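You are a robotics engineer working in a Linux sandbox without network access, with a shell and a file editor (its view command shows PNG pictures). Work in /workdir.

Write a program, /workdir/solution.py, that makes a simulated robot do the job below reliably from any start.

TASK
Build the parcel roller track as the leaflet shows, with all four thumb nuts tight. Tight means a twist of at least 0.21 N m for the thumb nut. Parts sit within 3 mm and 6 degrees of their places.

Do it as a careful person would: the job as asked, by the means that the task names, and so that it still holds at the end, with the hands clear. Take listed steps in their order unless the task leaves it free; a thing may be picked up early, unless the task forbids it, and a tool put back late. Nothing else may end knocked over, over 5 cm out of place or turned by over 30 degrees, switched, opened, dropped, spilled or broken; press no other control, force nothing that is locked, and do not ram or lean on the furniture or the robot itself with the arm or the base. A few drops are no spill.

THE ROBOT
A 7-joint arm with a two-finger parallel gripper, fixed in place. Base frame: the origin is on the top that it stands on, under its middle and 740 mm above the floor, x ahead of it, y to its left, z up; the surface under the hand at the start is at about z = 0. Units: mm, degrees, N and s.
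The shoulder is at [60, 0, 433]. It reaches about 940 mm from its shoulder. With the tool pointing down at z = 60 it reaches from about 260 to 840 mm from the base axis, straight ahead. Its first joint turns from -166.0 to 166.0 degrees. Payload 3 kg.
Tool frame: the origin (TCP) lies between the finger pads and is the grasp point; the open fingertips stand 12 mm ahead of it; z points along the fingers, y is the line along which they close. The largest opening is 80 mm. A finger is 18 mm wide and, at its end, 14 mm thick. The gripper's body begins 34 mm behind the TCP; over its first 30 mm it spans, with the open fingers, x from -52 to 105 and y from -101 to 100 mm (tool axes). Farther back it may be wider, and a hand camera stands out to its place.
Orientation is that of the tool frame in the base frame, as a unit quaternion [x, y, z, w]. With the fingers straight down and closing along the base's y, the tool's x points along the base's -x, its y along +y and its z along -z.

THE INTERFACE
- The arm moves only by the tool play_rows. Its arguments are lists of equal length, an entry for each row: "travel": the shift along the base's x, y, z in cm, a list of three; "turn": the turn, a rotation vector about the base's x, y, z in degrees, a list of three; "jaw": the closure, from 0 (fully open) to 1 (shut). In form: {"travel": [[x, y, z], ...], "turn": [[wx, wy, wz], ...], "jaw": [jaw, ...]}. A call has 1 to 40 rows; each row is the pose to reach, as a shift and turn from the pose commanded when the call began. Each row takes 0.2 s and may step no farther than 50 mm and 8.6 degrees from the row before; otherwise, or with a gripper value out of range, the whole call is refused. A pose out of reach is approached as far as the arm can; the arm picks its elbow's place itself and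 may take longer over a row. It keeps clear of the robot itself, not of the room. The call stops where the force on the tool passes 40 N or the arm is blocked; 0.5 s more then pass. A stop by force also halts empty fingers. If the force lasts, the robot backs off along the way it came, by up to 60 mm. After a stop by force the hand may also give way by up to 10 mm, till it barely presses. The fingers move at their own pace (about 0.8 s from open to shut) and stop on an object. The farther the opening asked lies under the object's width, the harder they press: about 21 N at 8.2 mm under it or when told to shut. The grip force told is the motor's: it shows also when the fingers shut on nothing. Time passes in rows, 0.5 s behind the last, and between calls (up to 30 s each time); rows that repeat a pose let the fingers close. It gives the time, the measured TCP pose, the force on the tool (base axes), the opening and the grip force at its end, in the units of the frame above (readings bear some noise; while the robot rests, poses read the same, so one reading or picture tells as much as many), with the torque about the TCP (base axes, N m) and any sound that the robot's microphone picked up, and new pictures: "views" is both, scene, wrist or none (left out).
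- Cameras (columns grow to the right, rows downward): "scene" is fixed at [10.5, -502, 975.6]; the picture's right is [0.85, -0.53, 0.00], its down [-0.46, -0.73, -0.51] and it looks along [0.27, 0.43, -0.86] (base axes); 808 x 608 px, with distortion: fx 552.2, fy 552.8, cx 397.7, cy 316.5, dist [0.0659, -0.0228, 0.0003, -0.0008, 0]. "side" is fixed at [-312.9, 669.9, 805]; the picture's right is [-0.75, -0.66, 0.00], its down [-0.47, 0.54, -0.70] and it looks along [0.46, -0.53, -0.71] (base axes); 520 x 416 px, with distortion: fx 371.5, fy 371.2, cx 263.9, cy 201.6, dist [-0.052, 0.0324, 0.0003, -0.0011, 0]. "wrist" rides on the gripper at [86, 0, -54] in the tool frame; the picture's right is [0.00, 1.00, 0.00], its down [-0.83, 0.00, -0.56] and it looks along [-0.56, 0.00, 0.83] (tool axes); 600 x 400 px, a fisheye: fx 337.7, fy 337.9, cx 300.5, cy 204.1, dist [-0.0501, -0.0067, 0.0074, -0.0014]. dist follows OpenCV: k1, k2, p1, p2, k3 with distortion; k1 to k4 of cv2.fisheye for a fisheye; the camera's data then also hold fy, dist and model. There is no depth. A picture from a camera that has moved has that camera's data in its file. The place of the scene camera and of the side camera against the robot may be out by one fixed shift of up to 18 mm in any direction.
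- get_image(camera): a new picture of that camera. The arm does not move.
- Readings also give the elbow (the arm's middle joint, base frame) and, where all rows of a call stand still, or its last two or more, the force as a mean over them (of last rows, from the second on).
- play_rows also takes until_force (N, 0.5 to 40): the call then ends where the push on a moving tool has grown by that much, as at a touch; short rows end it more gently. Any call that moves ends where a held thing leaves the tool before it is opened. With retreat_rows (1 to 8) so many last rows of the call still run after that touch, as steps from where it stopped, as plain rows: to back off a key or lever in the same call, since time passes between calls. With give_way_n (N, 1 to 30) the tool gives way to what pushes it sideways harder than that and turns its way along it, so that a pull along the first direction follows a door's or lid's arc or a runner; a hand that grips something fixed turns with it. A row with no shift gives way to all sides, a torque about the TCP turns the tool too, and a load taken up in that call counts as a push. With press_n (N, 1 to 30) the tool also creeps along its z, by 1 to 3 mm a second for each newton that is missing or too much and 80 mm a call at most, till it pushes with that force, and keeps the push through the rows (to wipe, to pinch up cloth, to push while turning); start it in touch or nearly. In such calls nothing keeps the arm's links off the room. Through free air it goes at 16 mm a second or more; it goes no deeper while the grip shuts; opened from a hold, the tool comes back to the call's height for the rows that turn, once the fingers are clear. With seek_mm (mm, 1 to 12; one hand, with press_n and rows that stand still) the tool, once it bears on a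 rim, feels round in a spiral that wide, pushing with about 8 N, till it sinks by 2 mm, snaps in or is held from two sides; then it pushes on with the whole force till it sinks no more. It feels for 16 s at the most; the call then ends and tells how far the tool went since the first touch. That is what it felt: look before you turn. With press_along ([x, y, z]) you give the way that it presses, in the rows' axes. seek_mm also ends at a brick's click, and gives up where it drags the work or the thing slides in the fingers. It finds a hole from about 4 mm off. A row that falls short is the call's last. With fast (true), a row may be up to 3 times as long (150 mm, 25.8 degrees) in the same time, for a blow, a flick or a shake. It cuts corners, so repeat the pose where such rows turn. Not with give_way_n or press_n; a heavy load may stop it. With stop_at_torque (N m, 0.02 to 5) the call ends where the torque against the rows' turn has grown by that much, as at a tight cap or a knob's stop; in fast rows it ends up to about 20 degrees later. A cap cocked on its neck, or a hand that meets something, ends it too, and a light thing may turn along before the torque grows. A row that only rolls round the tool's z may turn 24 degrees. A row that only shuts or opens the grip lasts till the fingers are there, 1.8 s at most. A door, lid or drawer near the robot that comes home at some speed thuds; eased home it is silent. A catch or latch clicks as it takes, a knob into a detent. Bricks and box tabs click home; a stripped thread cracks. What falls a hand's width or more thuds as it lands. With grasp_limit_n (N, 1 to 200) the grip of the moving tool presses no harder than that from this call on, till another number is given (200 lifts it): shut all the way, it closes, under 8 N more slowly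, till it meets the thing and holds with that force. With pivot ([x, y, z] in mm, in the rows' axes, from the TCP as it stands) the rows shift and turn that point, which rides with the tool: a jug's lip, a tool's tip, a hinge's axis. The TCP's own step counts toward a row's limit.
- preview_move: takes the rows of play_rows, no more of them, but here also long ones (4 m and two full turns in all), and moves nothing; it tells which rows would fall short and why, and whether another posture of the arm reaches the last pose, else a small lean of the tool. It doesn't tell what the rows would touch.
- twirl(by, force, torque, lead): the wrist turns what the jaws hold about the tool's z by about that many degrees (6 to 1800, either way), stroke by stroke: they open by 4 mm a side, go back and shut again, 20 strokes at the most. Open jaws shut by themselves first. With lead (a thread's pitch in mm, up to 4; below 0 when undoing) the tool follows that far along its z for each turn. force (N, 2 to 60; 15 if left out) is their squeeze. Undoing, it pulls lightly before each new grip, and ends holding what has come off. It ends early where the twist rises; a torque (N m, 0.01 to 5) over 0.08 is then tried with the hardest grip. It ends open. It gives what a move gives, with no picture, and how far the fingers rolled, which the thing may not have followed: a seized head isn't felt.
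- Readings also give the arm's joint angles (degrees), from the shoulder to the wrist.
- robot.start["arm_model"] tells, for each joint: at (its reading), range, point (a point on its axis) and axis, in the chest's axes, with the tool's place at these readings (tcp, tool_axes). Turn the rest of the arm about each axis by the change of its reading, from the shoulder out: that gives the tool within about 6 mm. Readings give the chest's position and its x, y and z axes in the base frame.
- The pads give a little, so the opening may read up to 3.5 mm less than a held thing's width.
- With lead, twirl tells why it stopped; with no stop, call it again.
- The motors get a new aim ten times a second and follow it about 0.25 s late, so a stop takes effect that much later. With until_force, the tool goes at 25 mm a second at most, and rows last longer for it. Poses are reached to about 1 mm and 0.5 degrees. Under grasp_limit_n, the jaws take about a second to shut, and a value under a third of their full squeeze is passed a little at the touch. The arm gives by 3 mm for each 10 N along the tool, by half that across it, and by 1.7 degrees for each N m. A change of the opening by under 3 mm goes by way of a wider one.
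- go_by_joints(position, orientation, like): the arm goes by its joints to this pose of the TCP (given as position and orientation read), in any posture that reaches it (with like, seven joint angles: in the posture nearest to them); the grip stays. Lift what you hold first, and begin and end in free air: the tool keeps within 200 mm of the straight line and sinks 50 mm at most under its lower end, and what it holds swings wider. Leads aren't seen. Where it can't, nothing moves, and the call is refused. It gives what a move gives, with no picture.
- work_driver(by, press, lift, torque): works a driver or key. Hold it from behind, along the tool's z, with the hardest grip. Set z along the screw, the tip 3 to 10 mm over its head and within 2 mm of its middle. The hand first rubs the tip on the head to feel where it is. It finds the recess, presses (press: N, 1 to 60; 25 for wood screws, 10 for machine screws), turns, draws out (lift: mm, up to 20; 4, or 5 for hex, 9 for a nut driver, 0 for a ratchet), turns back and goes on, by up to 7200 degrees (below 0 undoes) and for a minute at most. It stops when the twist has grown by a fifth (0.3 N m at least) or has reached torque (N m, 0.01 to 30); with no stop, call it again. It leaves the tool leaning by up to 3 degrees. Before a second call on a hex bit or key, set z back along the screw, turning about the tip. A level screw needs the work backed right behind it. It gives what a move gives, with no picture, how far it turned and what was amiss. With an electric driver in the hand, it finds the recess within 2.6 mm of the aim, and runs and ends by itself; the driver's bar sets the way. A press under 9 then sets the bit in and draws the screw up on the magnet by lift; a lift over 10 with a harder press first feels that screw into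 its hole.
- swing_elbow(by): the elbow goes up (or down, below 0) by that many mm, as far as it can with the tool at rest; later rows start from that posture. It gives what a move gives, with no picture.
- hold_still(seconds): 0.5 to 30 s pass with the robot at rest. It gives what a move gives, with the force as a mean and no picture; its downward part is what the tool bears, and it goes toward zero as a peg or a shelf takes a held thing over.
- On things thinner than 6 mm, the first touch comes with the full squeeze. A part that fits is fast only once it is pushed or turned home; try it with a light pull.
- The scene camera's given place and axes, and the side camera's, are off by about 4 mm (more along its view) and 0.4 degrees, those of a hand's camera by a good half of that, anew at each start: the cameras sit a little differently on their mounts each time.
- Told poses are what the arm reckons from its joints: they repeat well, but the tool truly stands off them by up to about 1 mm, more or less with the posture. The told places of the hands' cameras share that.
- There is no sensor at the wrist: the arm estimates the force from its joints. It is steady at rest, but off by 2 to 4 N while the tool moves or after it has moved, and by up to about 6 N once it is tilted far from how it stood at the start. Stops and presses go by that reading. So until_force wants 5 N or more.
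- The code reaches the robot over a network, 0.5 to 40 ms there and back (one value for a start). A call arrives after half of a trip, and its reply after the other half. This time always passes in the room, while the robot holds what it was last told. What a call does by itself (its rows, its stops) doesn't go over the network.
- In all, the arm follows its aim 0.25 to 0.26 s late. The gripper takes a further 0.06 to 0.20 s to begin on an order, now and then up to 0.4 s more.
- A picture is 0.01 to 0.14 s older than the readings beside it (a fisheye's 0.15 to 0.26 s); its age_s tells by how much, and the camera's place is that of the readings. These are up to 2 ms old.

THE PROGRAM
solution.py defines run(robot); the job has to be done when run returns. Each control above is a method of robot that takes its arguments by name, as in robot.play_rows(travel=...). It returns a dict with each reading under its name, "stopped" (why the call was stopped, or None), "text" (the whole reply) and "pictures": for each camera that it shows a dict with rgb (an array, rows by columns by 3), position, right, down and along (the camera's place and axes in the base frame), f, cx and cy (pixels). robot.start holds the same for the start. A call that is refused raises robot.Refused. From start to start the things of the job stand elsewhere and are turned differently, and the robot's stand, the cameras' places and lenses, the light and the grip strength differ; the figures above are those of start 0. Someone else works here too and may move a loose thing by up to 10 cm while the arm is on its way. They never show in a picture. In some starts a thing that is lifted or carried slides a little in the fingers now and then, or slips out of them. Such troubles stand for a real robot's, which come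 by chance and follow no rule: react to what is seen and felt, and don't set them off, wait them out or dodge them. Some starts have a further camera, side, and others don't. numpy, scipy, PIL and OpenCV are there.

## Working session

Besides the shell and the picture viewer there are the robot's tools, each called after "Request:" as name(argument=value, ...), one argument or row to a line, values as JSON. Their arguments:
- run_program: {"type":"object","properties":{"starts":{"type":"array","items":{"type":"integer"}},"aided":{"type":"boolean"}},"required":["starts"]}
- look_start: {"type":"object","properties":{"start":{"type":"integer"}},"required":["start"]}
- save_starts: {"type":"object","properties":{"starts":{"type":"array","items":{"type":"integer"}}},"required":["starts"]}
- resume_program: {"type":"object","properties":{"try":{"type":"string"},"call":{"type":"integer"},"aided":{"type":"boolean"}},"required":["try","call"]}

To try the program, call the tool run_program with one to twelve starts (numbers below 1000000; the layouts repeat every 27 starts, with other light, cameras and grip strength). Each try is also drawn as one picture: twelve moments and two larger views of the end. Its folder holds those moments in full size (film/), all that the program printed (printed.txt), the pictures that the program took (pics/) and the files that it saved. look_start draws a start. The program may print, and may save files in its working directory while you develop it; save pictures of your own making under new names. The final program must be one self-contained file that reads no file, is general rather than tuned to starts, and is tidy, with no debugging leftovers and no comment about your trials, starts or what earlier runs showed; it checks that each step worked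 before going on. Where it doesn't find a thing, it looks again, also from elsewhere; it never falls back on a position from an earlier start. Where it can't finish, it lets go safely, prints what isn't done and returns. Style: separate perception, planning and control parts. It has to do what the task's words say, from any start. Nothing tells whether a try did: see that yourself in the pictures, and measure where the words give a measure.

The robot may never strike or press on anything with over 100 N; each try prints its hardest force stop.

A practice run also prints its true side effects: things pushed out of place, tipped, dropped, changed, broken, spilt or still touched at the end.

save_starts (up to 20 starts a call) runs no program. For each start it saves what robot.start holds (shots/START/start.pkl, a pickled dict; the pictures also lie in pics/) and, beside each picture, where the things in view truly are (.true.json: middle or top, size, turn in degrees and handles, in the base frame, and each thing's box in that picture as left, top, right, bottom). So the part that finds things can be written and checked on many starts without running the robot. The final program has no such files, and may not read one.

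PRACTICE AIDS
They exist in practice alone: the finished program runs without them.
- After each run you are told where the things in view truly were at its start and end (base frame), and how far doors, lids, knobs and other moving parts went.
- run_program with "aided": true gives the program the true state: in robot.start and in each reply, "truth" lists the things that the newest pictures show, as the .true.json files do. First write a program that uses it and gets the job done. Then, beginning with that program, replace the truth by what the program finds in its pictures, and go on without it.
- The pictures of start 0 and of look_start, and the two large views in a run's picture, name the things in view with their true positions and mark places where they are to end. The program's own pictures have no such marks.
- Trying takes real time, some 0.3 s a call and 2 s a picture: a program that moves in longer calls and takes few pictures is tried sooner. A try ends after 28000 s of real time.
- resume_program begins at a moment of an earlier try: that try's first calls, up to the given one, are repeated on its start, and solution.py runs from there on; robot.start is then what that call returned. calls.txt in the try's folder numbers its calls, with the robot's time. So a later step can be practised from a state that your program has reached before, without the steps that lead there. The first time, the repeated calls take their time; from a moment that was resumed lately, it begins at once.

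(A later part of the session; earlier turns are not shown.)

```bash
cd /workdir/dev; wc -l src/*.py; ls /workdir/runs | tail -10
```

```text
    20 src/00_head.py
   217 src/10_geometry.py
   225 src/20_models.py
    89 src/25_scene.py
   237 src/30_views.py
    67 src/35_charts.py
    74 src/40_room.py
   154 src/45_parts.py
   127 src/50_kinematics.py
   153 src/55_paths.py
    72 src/58_lookouts.py
   284 src/60_plans.py
   113 src/70_arm.py
   133 src/75_scout.py
   289 src/80_builder.py
  2254 total
033_start77
033_start78
033_start79
033_start80
034_start0
035_start10
036_start2
036_start23
036_start24
036_start8
```

```bash
cd /workdir/dev; cat src/80_builder.py
```

```text
# ======================================================================================
# Control: the work
# ======================================================================================

SAFE_HEIGHT, NUT_TORQUE, MOST_SETBACKS = 135.0, 0.3, 25
HELD_SUPPORT, SEAT_SUPPORT = 0.2, 0.15


class Builder:
    """Carries out the leaflet's steps; todo are those still open, slack the nuts not yet tight."""

    def __init__(self, robot):
        self.arm = Arm(robot)
        self.scout = Scout(self.arm)
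        self.todo, self.slack, self.origin = leaflet_steps(), [], None

    @property
    def scene(self):
        return self.scout.scene

    def start(self, errand):
        if not self.arm.travel(errand.joints, self.scene.airspace()):
            self.scene.failed.append(errand.tool)
            raise Trouble("there is no free way for the arm")

    def approach(self, part, step):
        """Brings the open hand over a part, and returns the pick that suits what it sees there."""
        views = self.scout.locate(part, plan_fetch(self.scene, [part], step).hover)
        pick = plan_fetch(self.scene, [part], step)
        if not pick.part:
            raise Trouble(f"the hand cannot get at the {part.model.name}")
        print(f"   pick {pick.cost:.0f}", descr(inverse(pick.held))[[0, 2, 4]], round(tilt(pick.tool)), round(pick.opening), pick.joints.round())  # DEBUG
        self.arm.grip(pick.opening)
        self.start(pick)
        planned = part.where
        self.scout.refresh(part, views + [self.arm.look()])
        if part.offset_from(planned) > 8 or not are_close(part.where, planned, 8, 6):
            raise Trouble(f"the {part.model.name} lies otherwise than planned for")
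        correction = part.where @ inverse(planned)
        return replace(pick, way=[correction @ tool for tool in pick.way])

    def take(self, pick):
        """Closes the fingers round a part and lifts it clear."""
        arm, part = self.arm, pick.part
        self.scene.failed.append(pick.tool)
        for tool in pick.way[:2]:
            arm.move(tool)
        if arm.move(pick.tool, 5, until_force=10) and arm.error(pick.tool) < 3:
            arm.settle(pick.tool, 0.9)
        miss = (inverse(arm.tool) @ pick.tool)[:3, 3]
        print("   miss", miss)  # DEBUG
        if length(miss[:2]) > 2.5 or miss[2] > 4.2:
            self.scene.felt += [Box(arm.tool @ pose((0, side * (pick.opening / 2 + 5), 10)), (0, 0, 0)) for side in (-1, 1)]
            self.withdraw(pick)
            raise Trouble(f"something was in the way of the fingers at the {part.model.name}")
        arm.grip(0)
        print("   gap", arm.opening)  # DEBUG
        if not max(pick.width - 4.5, 1.5) < arm.opening < pick.opening - 3:
            self.withdraw(pick)
            raise Trouble(f"the fingers missed the {part.model.name}")
        self.scene.loose.remove(part)
        self.scene.felt, self.scene.failed = [], []
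        self.origin, arm.held_at = pick, pick.width
        arm.load = Part(part.model, shifted(pick.held, miss * (1, 0, 1)))
        for tool in plan_exit(self.scene, pick, arm.load):
            if not arm.move(tool, 12):
                raise Trouble(f"the {part.model.name} does not come free")

    def withdraw(self, pick):
        """Opens the fingers and backs away along the way of a pick."""
        self.arm.grip(pick.opening)
        for tool in (pick.way[1], pick.hover):
            self.arm.move(tool, 15)

    def sight_load(self):
        """Checks by eye how the part sits in the fingers, and returns the view."""
        view = self.arm.look()
        seen = fit_held(self.arm.load, view)
        print("   held", descr(inverse(self.arm.load.where) @ seen.where), round(seen.support, 2))  # DEBUG
        if seen.support > HELD_SUPPORT:
            self.arm.load = seen
        return view

    def carry(self, step):
        """Brings the held part over its seat and returns the errand, unless the grip doesn't suit."""
        for attempt in range(4):
            planned = self.arm.load
            errand = plan_place(self.scene, step, planned.where)
            if errand.hover is None:
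                return None
            print(f"   place {errand.cost:.0f}", errand.drop, errand.joints.round())  # DEBUG
            self.start(errand)
            view = self.sight_load().behind(self.arm.carried_solids())
            if attempt == 0 and not self.scout.frame_stands([view], 3):
                self.scout.gauge()
            elif length(rotation_vector(self.arm.load.where @ inverse(planned.where))) < 5:
                return errand
        return None

    def insert(self, step, errand, offset):
        """Lowers the held part past its ledges, and tells whether it got down to its drop."""
        arm, seat = self.arm, self.scene.frame @ errand.seat @ pose(offset)

        def tool_at(height):
            return raised(seat, height) @ inverse(arm.load.where)

        def height():
            return arm.tool[2, 3] - tool_at(0)[2, 3]

        def sink(to):
            if height() > to + 0.8:
                arm.move(raised(arm.tool, to - height()), 4, until_force=12)
            return height() < to + 1.8

        entry = tool_at(max(step.ledges[0] + 2, errand.drop))
        arm.move(raised(entry, errand.way[0][2, 3] - entry[2, 3]))
        if not arm.move(entry, 6, until_force=15):
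            return False
        arm.settle(entry, 0.6)
        for ledge in step.ledges:
            if ledge > errand.drop and sink(ledge + 2):
                arm.wiggle(min(7, height() - errand.drop), 1.5)
                print(f"   wiggled to {height() - ledge:.1f}")  # DEBUG
                if step.kind.is_ring and height() > ledge - 2.5:
                    arm.rows(np.zeros((2, 3)), press_n=6, seek_mm=4, press_along=[0, 0, -1])
                    print(f"   sought to {height() - ledge:.1f}")  # DEBUG
                if height() > ledge - 2:
                    return False
        if not sink(errand.drop) and height() > step.ledges[-1] - 3:
            return False
        self.sight_load()
        ends = apply(inverse(seat) @ arm.carried_part().where, step.kind.ends)
        print("   ends", ends[:, 2] - errand.drop)  # DEBUG
        return ends[:, 2].max() < max(errand.drop + 3, step.ledges[-1] - 3)

    def deliver(self, step):
        """Puts the held part on its seat and returns that seat, or None if it won't go there."""
        arm = self.arm
        for shift in (0, 0, 3, -3, 6, -6) if step.kind.is_bar else (0, 0, 0):
            errand = self.carry(step)
            if errand is None:
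                return None
            is_down = self.insert(step, errand, (shift, 0, 0))
            if is_down:
                arm.grip(errand.opening)
            arm.rise(errand.way[0][2, 3])
            if apart(arm.tool, errand.hover) > 10:
                arm.move(errand.hover)
            if is_down:
                return errand.seat
            self.scout.gauge()
        return None

    def set_down(self):
        """Leaves the held part on the bare table, or else where it was taken from."""
        arm, opening = self.arm, self.origin.opening
        errand = plan_set_down(self.scene, arm.load, opening)
        errand = self.origin if errand.hover is None else errand
        print("   set down", errand.tool[:3, 3], round(tilt(errand.tool)))  # DEBUG
        self.start(errand)
        for tool in errand.way[:2]:
            arm.move(tool)
        arm.move(errand.tool, 5, until_force=10)
        part = arm.carried_part()
        self.withdraw(replace(errand, opening=opening))
        self.scout.search(part)

    def fit_part(self):
        """Fetches the next part and puts it in its place."""
        step, part = plan_next(self.scene, self.todo)
        if part is None:
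            self.scout.survey(self.todo)
            raise Trouble(f"no {step.kind.name} was in sight")
        print(step.kind.name, step.seat[:3, 3])  # DEBUG
        self.take(self.approach(part, step))
        seat = self.deliver(step)
        if seat is None:
            raise Trouble(f"the {step.kind.name} has to be gripped anew")
        self.todo.remove(step)
        self.scene.built.append(Part(step.kind, step.seat))
        self.slack += [step] * (step.kind is THUMB_NUT)
        self.check(step)

    def check(self, step):
        """Looks whether a step's part is in place, and reopens the step if it is not."""
        views = [self.arm.look()] + self.scout.gauge(1.3)
        found = self.scout.inspect(step.kind, step.seat, views)
        offset = found.offset_from(self.scene.frame @ step.seat)
        is_seen = found.support > SEAT_SUPPORT
        if is_seen and offset < step.play:
            return offset
        self.scene.built = [part for part in self.scene.built if part.where is not step.seat]
        self.todo.insert(0, step)
        self.slack = [other for other in self.slack if other is not step]
        if is_seen:
            self.scene.loose.append(found)
        else:
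            self.scout.search(found)
        raise Trouble(f"the {step.kind.name} did not settle in its place")

    def run_down(self, errand):
        """Turns the nut between the fingers, stroke by stroke, till it resists again and again."""
        arm, first, stalls = self.arm, errand.tool @ pose(yaw=-errand.stroke / 2), 0
        for count in range(int(9 * 360 / errand.stroke)):
            arm.roll(heading((inverse(arm.tool) @ first)[:3, 0]), (inverse(arm.tool) @ first)[2, 3])
            arm.settle(first, 1.0)
            arm.grip(0)
            if abs(arm.opening - THUMB_NUT.width) > 5:
                break
            stalls = 0 if arm.roll(errand.stroke, 0.6, stop_at_torque=NUT_TORQUE) else stalls + 1
            arm.grip(errand.opening)
            if stalls == 3:
                break
        print("   strokes", count + 1, errand.stroke, stalls, arm.opening, arm.joints.round())  # DEBUG
        return stalls == 3

    def tighten(self, step):
        arm, errand = self.arm, plan_spin(self.scene, self.scene.frame @ step.seat)
        if errand.hover is None:
            raise Trouble("the hand has no room to turn a nut")
        print("tighten", errand.stroke, errand.joints.round())  # DEBUG
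        arm.grip(errand.opening)
        self.start(errand)
        arm.move(errand.way[0])
        arm.move(errand.tool, 5, until_force=12)
        has_stalled = arm.error(errand.tool) < 3 and self.run_down(errand)
        arm.grip(errand.opening)
        arm.roll(heading((inverse(arm.tool) @ errand.tool)[:3, 0]))
        arm.rise(errand.way[0][2, 3])
        arm.move(errand.hover)
        if self.check(step) > 1.5 or not has_stalled:
            raise Trouble("a nut is not tight yet")
        self.slack.remove(step)

    def advance(self):
        if self.scene is None:
            self.scout.survey(self.todo)
        elif self.arm.load:
            self.set_down()
        elif self.slack:
            self.tighten(self.slack[0])
        else:
            self.fit_part()

    def recover(self, trouble):
        """Gets the hand clear after a setback, and looks for a part that has fallen."""
        if not self.arm.load:
            self.arm.grip(self.arm.opening + 4)
        self.arm.rise(SAFE_HEIGHT)
        if isinstance(trouble, Slip) and not self.scout.search(trouble.part):
            self.scout.survey(self.todo)

    def build(self):
        trouble, setbacks = None, 0
        while (self.todo or self.slack) and setbacks < MOST_SETBACKS:
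            try:
                if trouble:
                    self.recover(trouble)
                trouble = None
                self.advance()
            except (Trouble, self.arm.robot.Refused) as error:
                print(f"Setback: {error}.")
                trouble, setbacks = error, setbacks + 1

    def finish(self):
        """Lets go of what is held, takes the hand away and tells what is left undone."""
        try:
            if self.arm.load:
                self.set_down()
            self.arm.rise(SAFE_HEIGHT + 60)
        except (Trouble, self.arm.robot.Refused) as error:
            print(f"Setback: {error}.")
        for step in self.todo:
            print(f"Not done: a {step.kind.name} is not in its place.")
        for _ in self.slack:
            print("Not done: a thumb nut is not tight.")
        if not self.todo and not self.slack:
            print("The roller track is built and its four nuts are tight.")


def run(robot):
    builder = Builder(robot)
    builder.build()
    builder.finish()


def descr(T):  # DEBUG
    return np.r_[T[:3, 3], Rotation.from_matrix(T[:3, :3]).as_euler('ZYX', degrees=True)]  # DEBUG
np.set_printoptions(precision=1, suppress=True, linewidth=200)  # DEBUG
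```

```bash
cd /workdir/dev; cat src/00_head.py src/10_geometry.py src/20_models.py
```

```text
"""Builds the parcel roller track: rollers, end stop, keeper bars, spacers, guide rails, nuts.

The file has five parts: geometry, the parts' models, perception, planning and control.
Lengths are in mm, angles in degrees, and poses are 4 x 4 matrices in the robot's base frame.
"""
import copy
import heapq
import itertools
from dataclasses import dataclass, field, replace

import cv2
import numpy as np
from scipy import ndimage, spatial
from scipy.spatial.transform import Rotation


class Trouble(Exception):
    """A step did not work out; the message says why."""


# ======================================================================================
# Geometry
# ======================================================================================

def pose(at=(0, 0, 0), yaw=0.0, pitch=0.0, roll=0.0):
    matrix = np.eye(4)
    matrix[:3, :3] = Rotation.from_euler("ZYX", [yaw, pitch, roll], degrees=True).as_matrix()
    matrix[:3, 3] = at
    return matrix


DOWN = pose(pitch=180)


def twist(vectors):
    """The poses of shifts (first three numbers) and rotation vectors (last three)."""
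    vectors = np.asarray(vectors, float)
    matrices = np.tile(np.eye(4), (*vectors.shape[:-1], 1, 1))
    matrices[..., :3, :3] = Rotation.from_rotvec(vectors[..., 3:], degrees=True).as_matrix()
    matrices[..., :3, 3] = vectors[..., :3]
    return matrices


def rotation_vector(matrix):
    return Rotation.from_matrix(matrix[:3, :3]).as_rotvec(degrees=True)


def inverse(matrix):
    return np.linalg.inv(matrix)


def apply(matrix, points):
    return np.asarray(points, float) @ matrix[:3, :3].T + matrix[:3, 3]


def shifted(matrix, by):
    moved = matrix.copy()
    moved[:3, 3] += by
    return moved


def raised(matrix, height):
    return shifted(matrix, (0, 0, height))


def heading(vector):
    return float(np.degrees(np.arctan2(vector[1], vector[0])))


def wrapped(angle, period=360.0):
    return (angle + period / 2) % period - period / 2


def length(vectors):
    return np.linalg.norm(vectors, axis=-1)


def unit(vectors):
    return vectors / np.maximum(length(vectors), 1e-9)[..., None]


def apart(first, second):
    """The horizontal distance of two poses."""
    return float(length(first[:2, 3] - second[:2, 3]))


def are_close(first, second, shift, turn):
    return bool(length(first[:3, 3] - second[:3, 3]) < shift
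                and length(rotation_vector(first @ inverse(second))) < turn)


def line_samples(start, end, step):
    """Points along a straight edge, and the edge's direction at each of them."""
    count = max(1, int(length(end - start) / step))
    share = (np.arange(count)[:, None] + 0.5) / count
    return start + share * (end - start), np.tile(unit(end - start), (count, 1))


def slab_span(start, direction, half):
    """The stretch of the rays start + t * direction that lies within +-half."""
    direction = np.where(np.abs(direction) < 1e-9, 1e-9, direction)
    first, second = (-half - start) / direction, (half - start) / direction
    return np.minimum(first, second), np.maximum(first, second)


class Solid:
    """A convex body; subclasses describe it in its own axes."""

    def __init__(self, frame, half):
        self.frame, self.half = frame, np.asarray(half, float)
        self.to_local = inverse(frame)

    def moved(self, matrix):
        return type(self)(matrix @ self.frame, self.half)

    def grown(self, by):
        return type(self)(self.frame, self.half + by)

    def distance(self, points):
        excess = self.excess(apply(self.to_local, points))
        return length(np.maximum(excess, 0)) + np.minimum(excess.max(axis=-1), 0)

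    def hides(self, eye, points):
        """Which of the points lie behind the body as seen from the eye."""
        start = apply(self.to_local, eye)
        direction = apply(self.to_local, points) - start
        enter, leave = self.span(start, direction)
        return np.minimum(leave, 1.0) - np.maximum(enter, 0.0) > 0.3 / length(direction)

    def edges(self, eye, step):
        """Points and directions on the edges that face the eye."""
        pieces = self.local_edges(apply(self.to_local, eye), step)
        if not pieces:
            return np.zeros((0, 3)), np.zeros((0, 3))
        points, directions = (np.vstack(column) for column in zip(*pieces))
        return apply(self.frame, points), directions @ self.frame[:3, :3].T


class Box(Solid):
    @classmethod
    def spanning(cls, x, y, z):
        limits = np.array([x, y, z], float)
        return cls(pose(limits.mean(axis=1)), np.ptp(limits, axis=1) / 2)

    def excess(self, points):
        return np.abs(points) - self.half

    def span(self, start, direction):
        enter, leave = slab_span(start, direction, self.half)
        return enter.max(axis=-1), leave.min(axis=-1)

    def local_edges(self, eye, step):
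        pieces = []
        for axis, signs in itertools.product(range(3), itertools.product((-1, 1), repeat=2)):
            across = [other for other in range(3) if other != axis]
            if (eye[across] * signs > self.half[across]).any():
                start, end = -self.half, self.half.copy()
                start[across] = end[across] = self.half[across] * signs
                pieces.append(line_samples(start, end, max(step, self.half[axis] / 30)))
        return pieces


class Rod(Solid):
    """A cylinder along its z; half holds the radius twice, then half the length."""

    @classmethod
    def upright(cls, radius, z, at=(0, 0)):
        return cls(pose((*at, np.mean(z))), (radius, radius, np.ptp(z) / 2))

    @classmethod
    def along_x(cls, radius, x):
        return cls(pose((np.mean(x), 0, 0), pitch=90), (radius, radius, np.ptp(x) / 2))

    def excess(self, points):
        return np.stack([length(points[..., :2]) - self.half[0],
                         np.abs(points[..., 2]) - self.half[2]], axis=-1)

    def span(self, start, direction):
        square = np.maximum((direction[..., :2] ** 2).sum(axis=-1), 1e-9)
        middle = -(direction[..., :2] @ start[:2]) / square
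        spread = middle ** 2 - (start[:2] @ start[:2] - self.half[0] ** 2) / square
        spread = np.sqrt(np.maximum(spread, 0))
        enter, leave = slab_span(start[2], direction[..., 2], self.half[2])
        return np.maximum(enter, middle - spread), np.minimum(leave, middle + spread)

    def rim(self, side, step):
        count = max(12, int(2 * np.pi * self.half[0] / step))
        angle = np.arange(count) * 2 * np.pi / count
        cos, sin = np.cos(angle), np.sin(angle)
        return (np.c_[cos, sin, np.full(count, side)] * self.half,
                np.c_[-sin, cos, np.zeros(count)])

    def local_edges(self, eye, step):
        radius, pieces = self.half[0], []
        for side in (-1, 1):
            points, directions = self.rim(side, step)
            seen = (eye[2] * side > self.half[2]) | (points[:, :2] @ eye[:2] > radius ** 2)
            pieces.append((points[seen], directions[seen]))
            if length(eye[:2]) > 1.5 * radius:
                angle = np.arctan2(eye[1], eye[0]) + side * np.arccos(radius / length(eye[:2]))
                foot = np.array([np.cos(angle), np.sin(angle), -1]) * self.half
                pieces.append(line_samples(foot, foot * (1, 1, -1), max(step, self.half[2] / 10)))
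        return pieces


class Bore(Rod):
    """A through hole: it shows its near rim and neither hides nor blocks anything."""

    def distance(self, points):
        return np.full(np.shape(points)[:-1], np.inf)

    def hides(self, eye, points):
        return np.zeros(len(points), bool)

    def local_edges(self, eye, step):
        return [self.rim(np.sign(eye[2]), step)] if abs(eye[2]) > self.half[2] else []


def placed(solids, matrix):
    return [solid.moved(matrix) for solid in solids]


def hidden(solids, eye, points):
    mask = np.zeros(len(points), bool)
    for solid in solids:
        mask |= solid.hides(eye, points)
    return mask


def gap(solids, centres, radii):
    """The least distance of spheres (last but one axis) from the solids."""
    least = np.full(np.shape(centres)[:-2], np.inf)
    for solid in solids:
        least = np.minimum(least, (solid.distance(centres) - radii).min(axis=-1))
    return least


# ======================================================================================
# The parts in their own axes: x runs along a part, and the fingers close along its y
# ======================================================================================

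def ramp(value, low, high):
    return np.clip((value - low) / (high - low), 0, 1)


def excess_of(colours, weights):
    """A colour difference, relative to the colour's brightness."""
    return colours @ np.array(weights, np.float32) / (colours.max(axis=-1) + 12)


def blue(colours):
    return ramp(excess_of(colours, (-1, 0, 1)), 0.2, 0.36)


def green(colours):
    return ramp(np.minimum(excess_of(colours, (-1, 1, 0)), excess_of(colours, (0, 1, -1))),
                0.10, 0.25)


def red(colours):
    return ramp(excess_of(colours, (1, -1, 0)), 0.36, 0.48)


def yellow(colours):
    return ramp(excess_of(colours, (0, 1, -1)), 0.32, 0.48)


def grey(colours):
    """Bare metal and white plastic are cooler in colour than the table and the wooden racks."""
    return ramp(excess_of(colours, (-1, 0, 1)), -0.24, 0.02) * (1 - blue(colours)) * (1 - green(colours))


def lightness(colours):
    """How much lighter each pixel is than its surroundings."""
    levels = np.log(colours.max(axis=-1) + 8)
    return 2.5 * (levels - cv2.blur(levels, (31, 31)))


def whiteness(colours):
    return lightness(colours) - ramp(excess_of(colours, (1, 0, -1)), 0.28, 0.42)


def darkness(colours):
    return -lightness(colours)


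@dataclass(eq=False)
class Model:
    """A part's solids and the colour to look for; lines are edges that no solid accounts for."""
    name: str
    solids: list
    tint: object = None
    step: float = 3.0
    lines: list = field(default_factory=list)

    def edges(self, eye):
        pieces = [solid.edges(eye, self.step) for solid in self.solids]
        pieces += [line_samples(*np.array(line, float), self.step) for line in self.lines]
        points, directions = (np.vstack(column) for column in zip(*pieces))
        seen = ~hidden([solid.grown(-0.05) for solid in self.solids], eye, points)
        return points[seen], directions[seen]


@dataclass(eq=False)
class Stance:
    """A way for a part to lie.

    It has the range of the middle's height, half the size from above, the turn from the part's
    upright pose, and how far it may roll and pitch from that.
    """
    heights: tuple
    outline: tuple
    turn: np.ndarray = field(default_factory=pose)
    sway: tuple = (0, 0)

    @property
    def is_round(self):
        return self.outline[0] == self.outline[1]


@dataclass(eq=False)
class Kind(Model):
    """A kind of loose part, how it is told from its surroundings and how it may be gripped.

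    half is half its size, and sure is the edge support that leaves no doubt of a find. The grip
    lies one of the rises above its middle and one of the slides along it, and leans by a pitch.
    Each of the twins is a pose in which it looks the same, and each of the skews is a move that
    the closing fingers can give it. Let go at a slant of up to righting, it falls upright.
    """
    look: object = None
    sure: float = 0.0
    half: tuple = ()
    stances: tuple = ()
    rises: tuple = ()
    slides: tuple = (0,)
    pitches: tuple = (0, 12, -12, 24, -24, 31, 38, 45)
    twins: tuple = (pose(), pose(yaw=180))
    skews: tuple = ()
    righting: float = 0.0

    @property
    def width(self):
        return 2 * self.half[1]

    @property
    def is_ring(self):
        return self.half[0] == self.half[1]

    @property
    def is_bar(self):
        return self.half[0] > 100

    @property
    def is_roller(self):
        return self.half[1] == self.half[2]

    @property
    def skin(self):
        """Points at which the part shows its own colour from any side."""
        if self.is_ring:
            return Rod(pose(), np.multiply(self.half, (0.75, 0.75, 1))).rim(1, 9)[0]
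        return np.outer(np.linspace(-0.75, 0.75, 12), (self.half[0], 0, 0))

    @property
    def ends(self):
        return np.outer((-1, 1), (0 if self.is_ring else self.half[0] - 13, 0, 0))


def roller(name, tint):
    solids = [Rod.along_x(15, (-63, 63)), Rod.along_x(14.6, (-64.5, 64.5)),
              Rod.along_x(3.8, (66, 77.6)), Rod.along_x(3.8, (-77.6, -66))]
    stances = [Stance(heights, (64, 15), sway=(0, pitch))
               for heights, pitch in (((15, 27), 4), ((22, 42), 16), ((42, 68), 16))]
    return Kind(name, solids, tint, 2.0, look=tint or grey, sure=0.37, half=(78, 15, 15),
                stances=stances, rises=(4, 7.5), slides=(0, 22, -22, 43, -43),
                righting=9,
                twins=[pose(yaw=yaw, roll=roll) for yaw in (0, 180) for roll in range(-36, 37, 6)],
                skews=[pose((0, -5, 0)), pose((0, 5, 0))]
                + [pose(yaw=yaw) for yaw in (-15, 15, -28, 28, -40, 40, -49, 49)])


def bar(name, thickness, tint):
    z = (-thickness / 2, thickness / 2)
    solids = [Box.spanning((-185, 185), (-9.5, 9.5), z), Bore.upright(4.7, z, (172, 0)),
              Bore.upright(4.7, z, (-172, 0))]
    stances = [Stance((z[1], z[1] + 20), (185, 9.5), sway=(0, 2)),
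               Stance((9, 27), (185, 8), pose(roll=90), (35, 2)),
               Stance((22, 62), (185, 9.5), sway=(0, 8))]
    return Kind(name, solids, tint, 1.2, look=tint or grey, sure=0.47, half=(185, 9.5, z[1]),
                stances=stances, rises=(4, 6.5), slides=(0, 22, -22, 45, -45, 65, -65), pitches=(0, 12, -12),
                skews=[pose(roll=roll) for roll in (-5, 5, -10, 10)], righting=45)


def ring(name, solids, bore, **traits):
    """A part that goes over a stud; the first of its solids is the widest and the uppermost."""
    radius, top = solids[0].half[0], solids[0].frame[2, 3] + solids[0].half[2]
    stances = [Stance((top, top + 9), (radius, radius)),
               Stance((top, top + 9), (radius, radius), sway=(30, 30)),
               Stance((radius - 1, radius + 9), (top, radius), pose(pitch=90), (0, 8)),
               Stance((20, 62), (radius, radius), sway=(20, 20)),
               Stance((20, 62), (top, radius), pose(pitch=90), (0, 8))]
    return Kind(name, solids + [Bore.upright(bore, (-top, top))], None, 1.5,
                half=(radius, radius, top), stances=stances, pitches=(0, 15, -15, 28, 38, 47, -38, -47),
                twins=[pose(yaw=yaw) for yaw in range(0, 360, 20)], righting=27, **traits)


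STEEL_ROLLER = roller("steel roller", None)
BRAKE_ROLLER = roller("brake roller", green)
END_STOP = Kind("end stop", [Box.spanning((-62, 62), (-4, 4), (-25, 25)),
                             Box.spanning((62, 78), (-4, 4), (-25, -16)),
                             Box.spanning((-78, -62), (-4, 4), (-25, -16))],
                red, 2.5, look=red, sure=0.3, half=(78, 4, 25), stances=[Stance((25, 38), (64, 9))],
                rises=(19,), slides=(0, 20, -20, 40, -40),
                skews=[pose(roll=roll) for roll in (-6, 6, -12, 12, -18, 18)])
KEEPER_BAR = bar("keeper bar", 4, None)
GUIDE_RAIL = bar("guide rail", 12, yellow)
SPACER = ring("spacer", [Rod.upright(9, (-10, 10))], 4.4,
              look=whiteness, sure=0.43, rises=(11,))
THUMB_NUT = ring("thumb nut", [Rod.upright(13.8, (-3.5, 7.5)), Rod.upright(8, (-7.5, -3.5))], 4.1,
                 look=darkness, sure=0.52, rises=(10.5,))
KINDS = [GUIDE_RAIL, KEEPER_BAR, BRAKE_ROLLER, STEEL_ROLLER, END_STOP, THUMB_NUT, SPACER]

RAIL_TOP, STUD_TOP = 40.0, 90.0
STUDS = list(itertools.product((-172, 172), (-78, 78)))
NOTCHES = [-140 + 42 * index for index in range(7)] + [147]


def frame_model():
    """The frame: x points to its red end."""
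    solids = [Box.spanning((-185, 185), y, (4, RAIL_TOP)) for y in ((-88, -68), (68, 88))]
    solids += [Box.spanning((x - 15, x + 15), (-68, 68), (4, 11.5)) for x in (-165, 0, 165)]
    solids += [Rod.upright(3.95, (RAIL_TOP, STUD_TOP), stud) for stud in STUDS]
    lines = [((x + lip, 68.5 * side, RAIL_TOP), (x + lip, 79 * side, RAIL_TOP))
             for x, lip, side in itertools.product(NOTCHES, (-6.4, 6.4), (-1, 1))]
    return Model("frame", solids, None, 3.0, lines)


FRAME = frame_model()


def finger_solids(opening):
    """The fingers in the tool's axes, a little oversize."""
    solids = []
    for side in (-1, 1):
        inner = side * opening / 2
        solids.append(Box.spanning((-10, 10), sorted((inner - side * 0.5, inner + side * 15)), (-9, 12)))
        solids.append(Box.spanning((-12, 12), sorted((inner + side * 2, inner + side * 30)), (-45, -7)))
    return solids


def finger_lines(side):
    """The edges of one open finger that the hand camera sees."""
    lines = [((9, 49.3, -5), (9, 49.3, 8)), ((9, 54.26, -5), (9, 54.26, 8)),
             ((9, 41, 9.09), (9, 52.5, 9.09)), ((7, 48.04, -6), (-7, 48.04, -6)),
             ((-8.28, 41, -6), (-8.28, 47.5, -6))]
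    return list(np.array(lines) * (1, side, 1))


OPEN_FINGERS = Model("fingers", [], None, 0.5, finger_lines(-1) + finger_lines(1))
FINGER_WHITE = [(9, y, z) for y in (-51.8, 51.8) for z in range(-4, 8, 2)]
```

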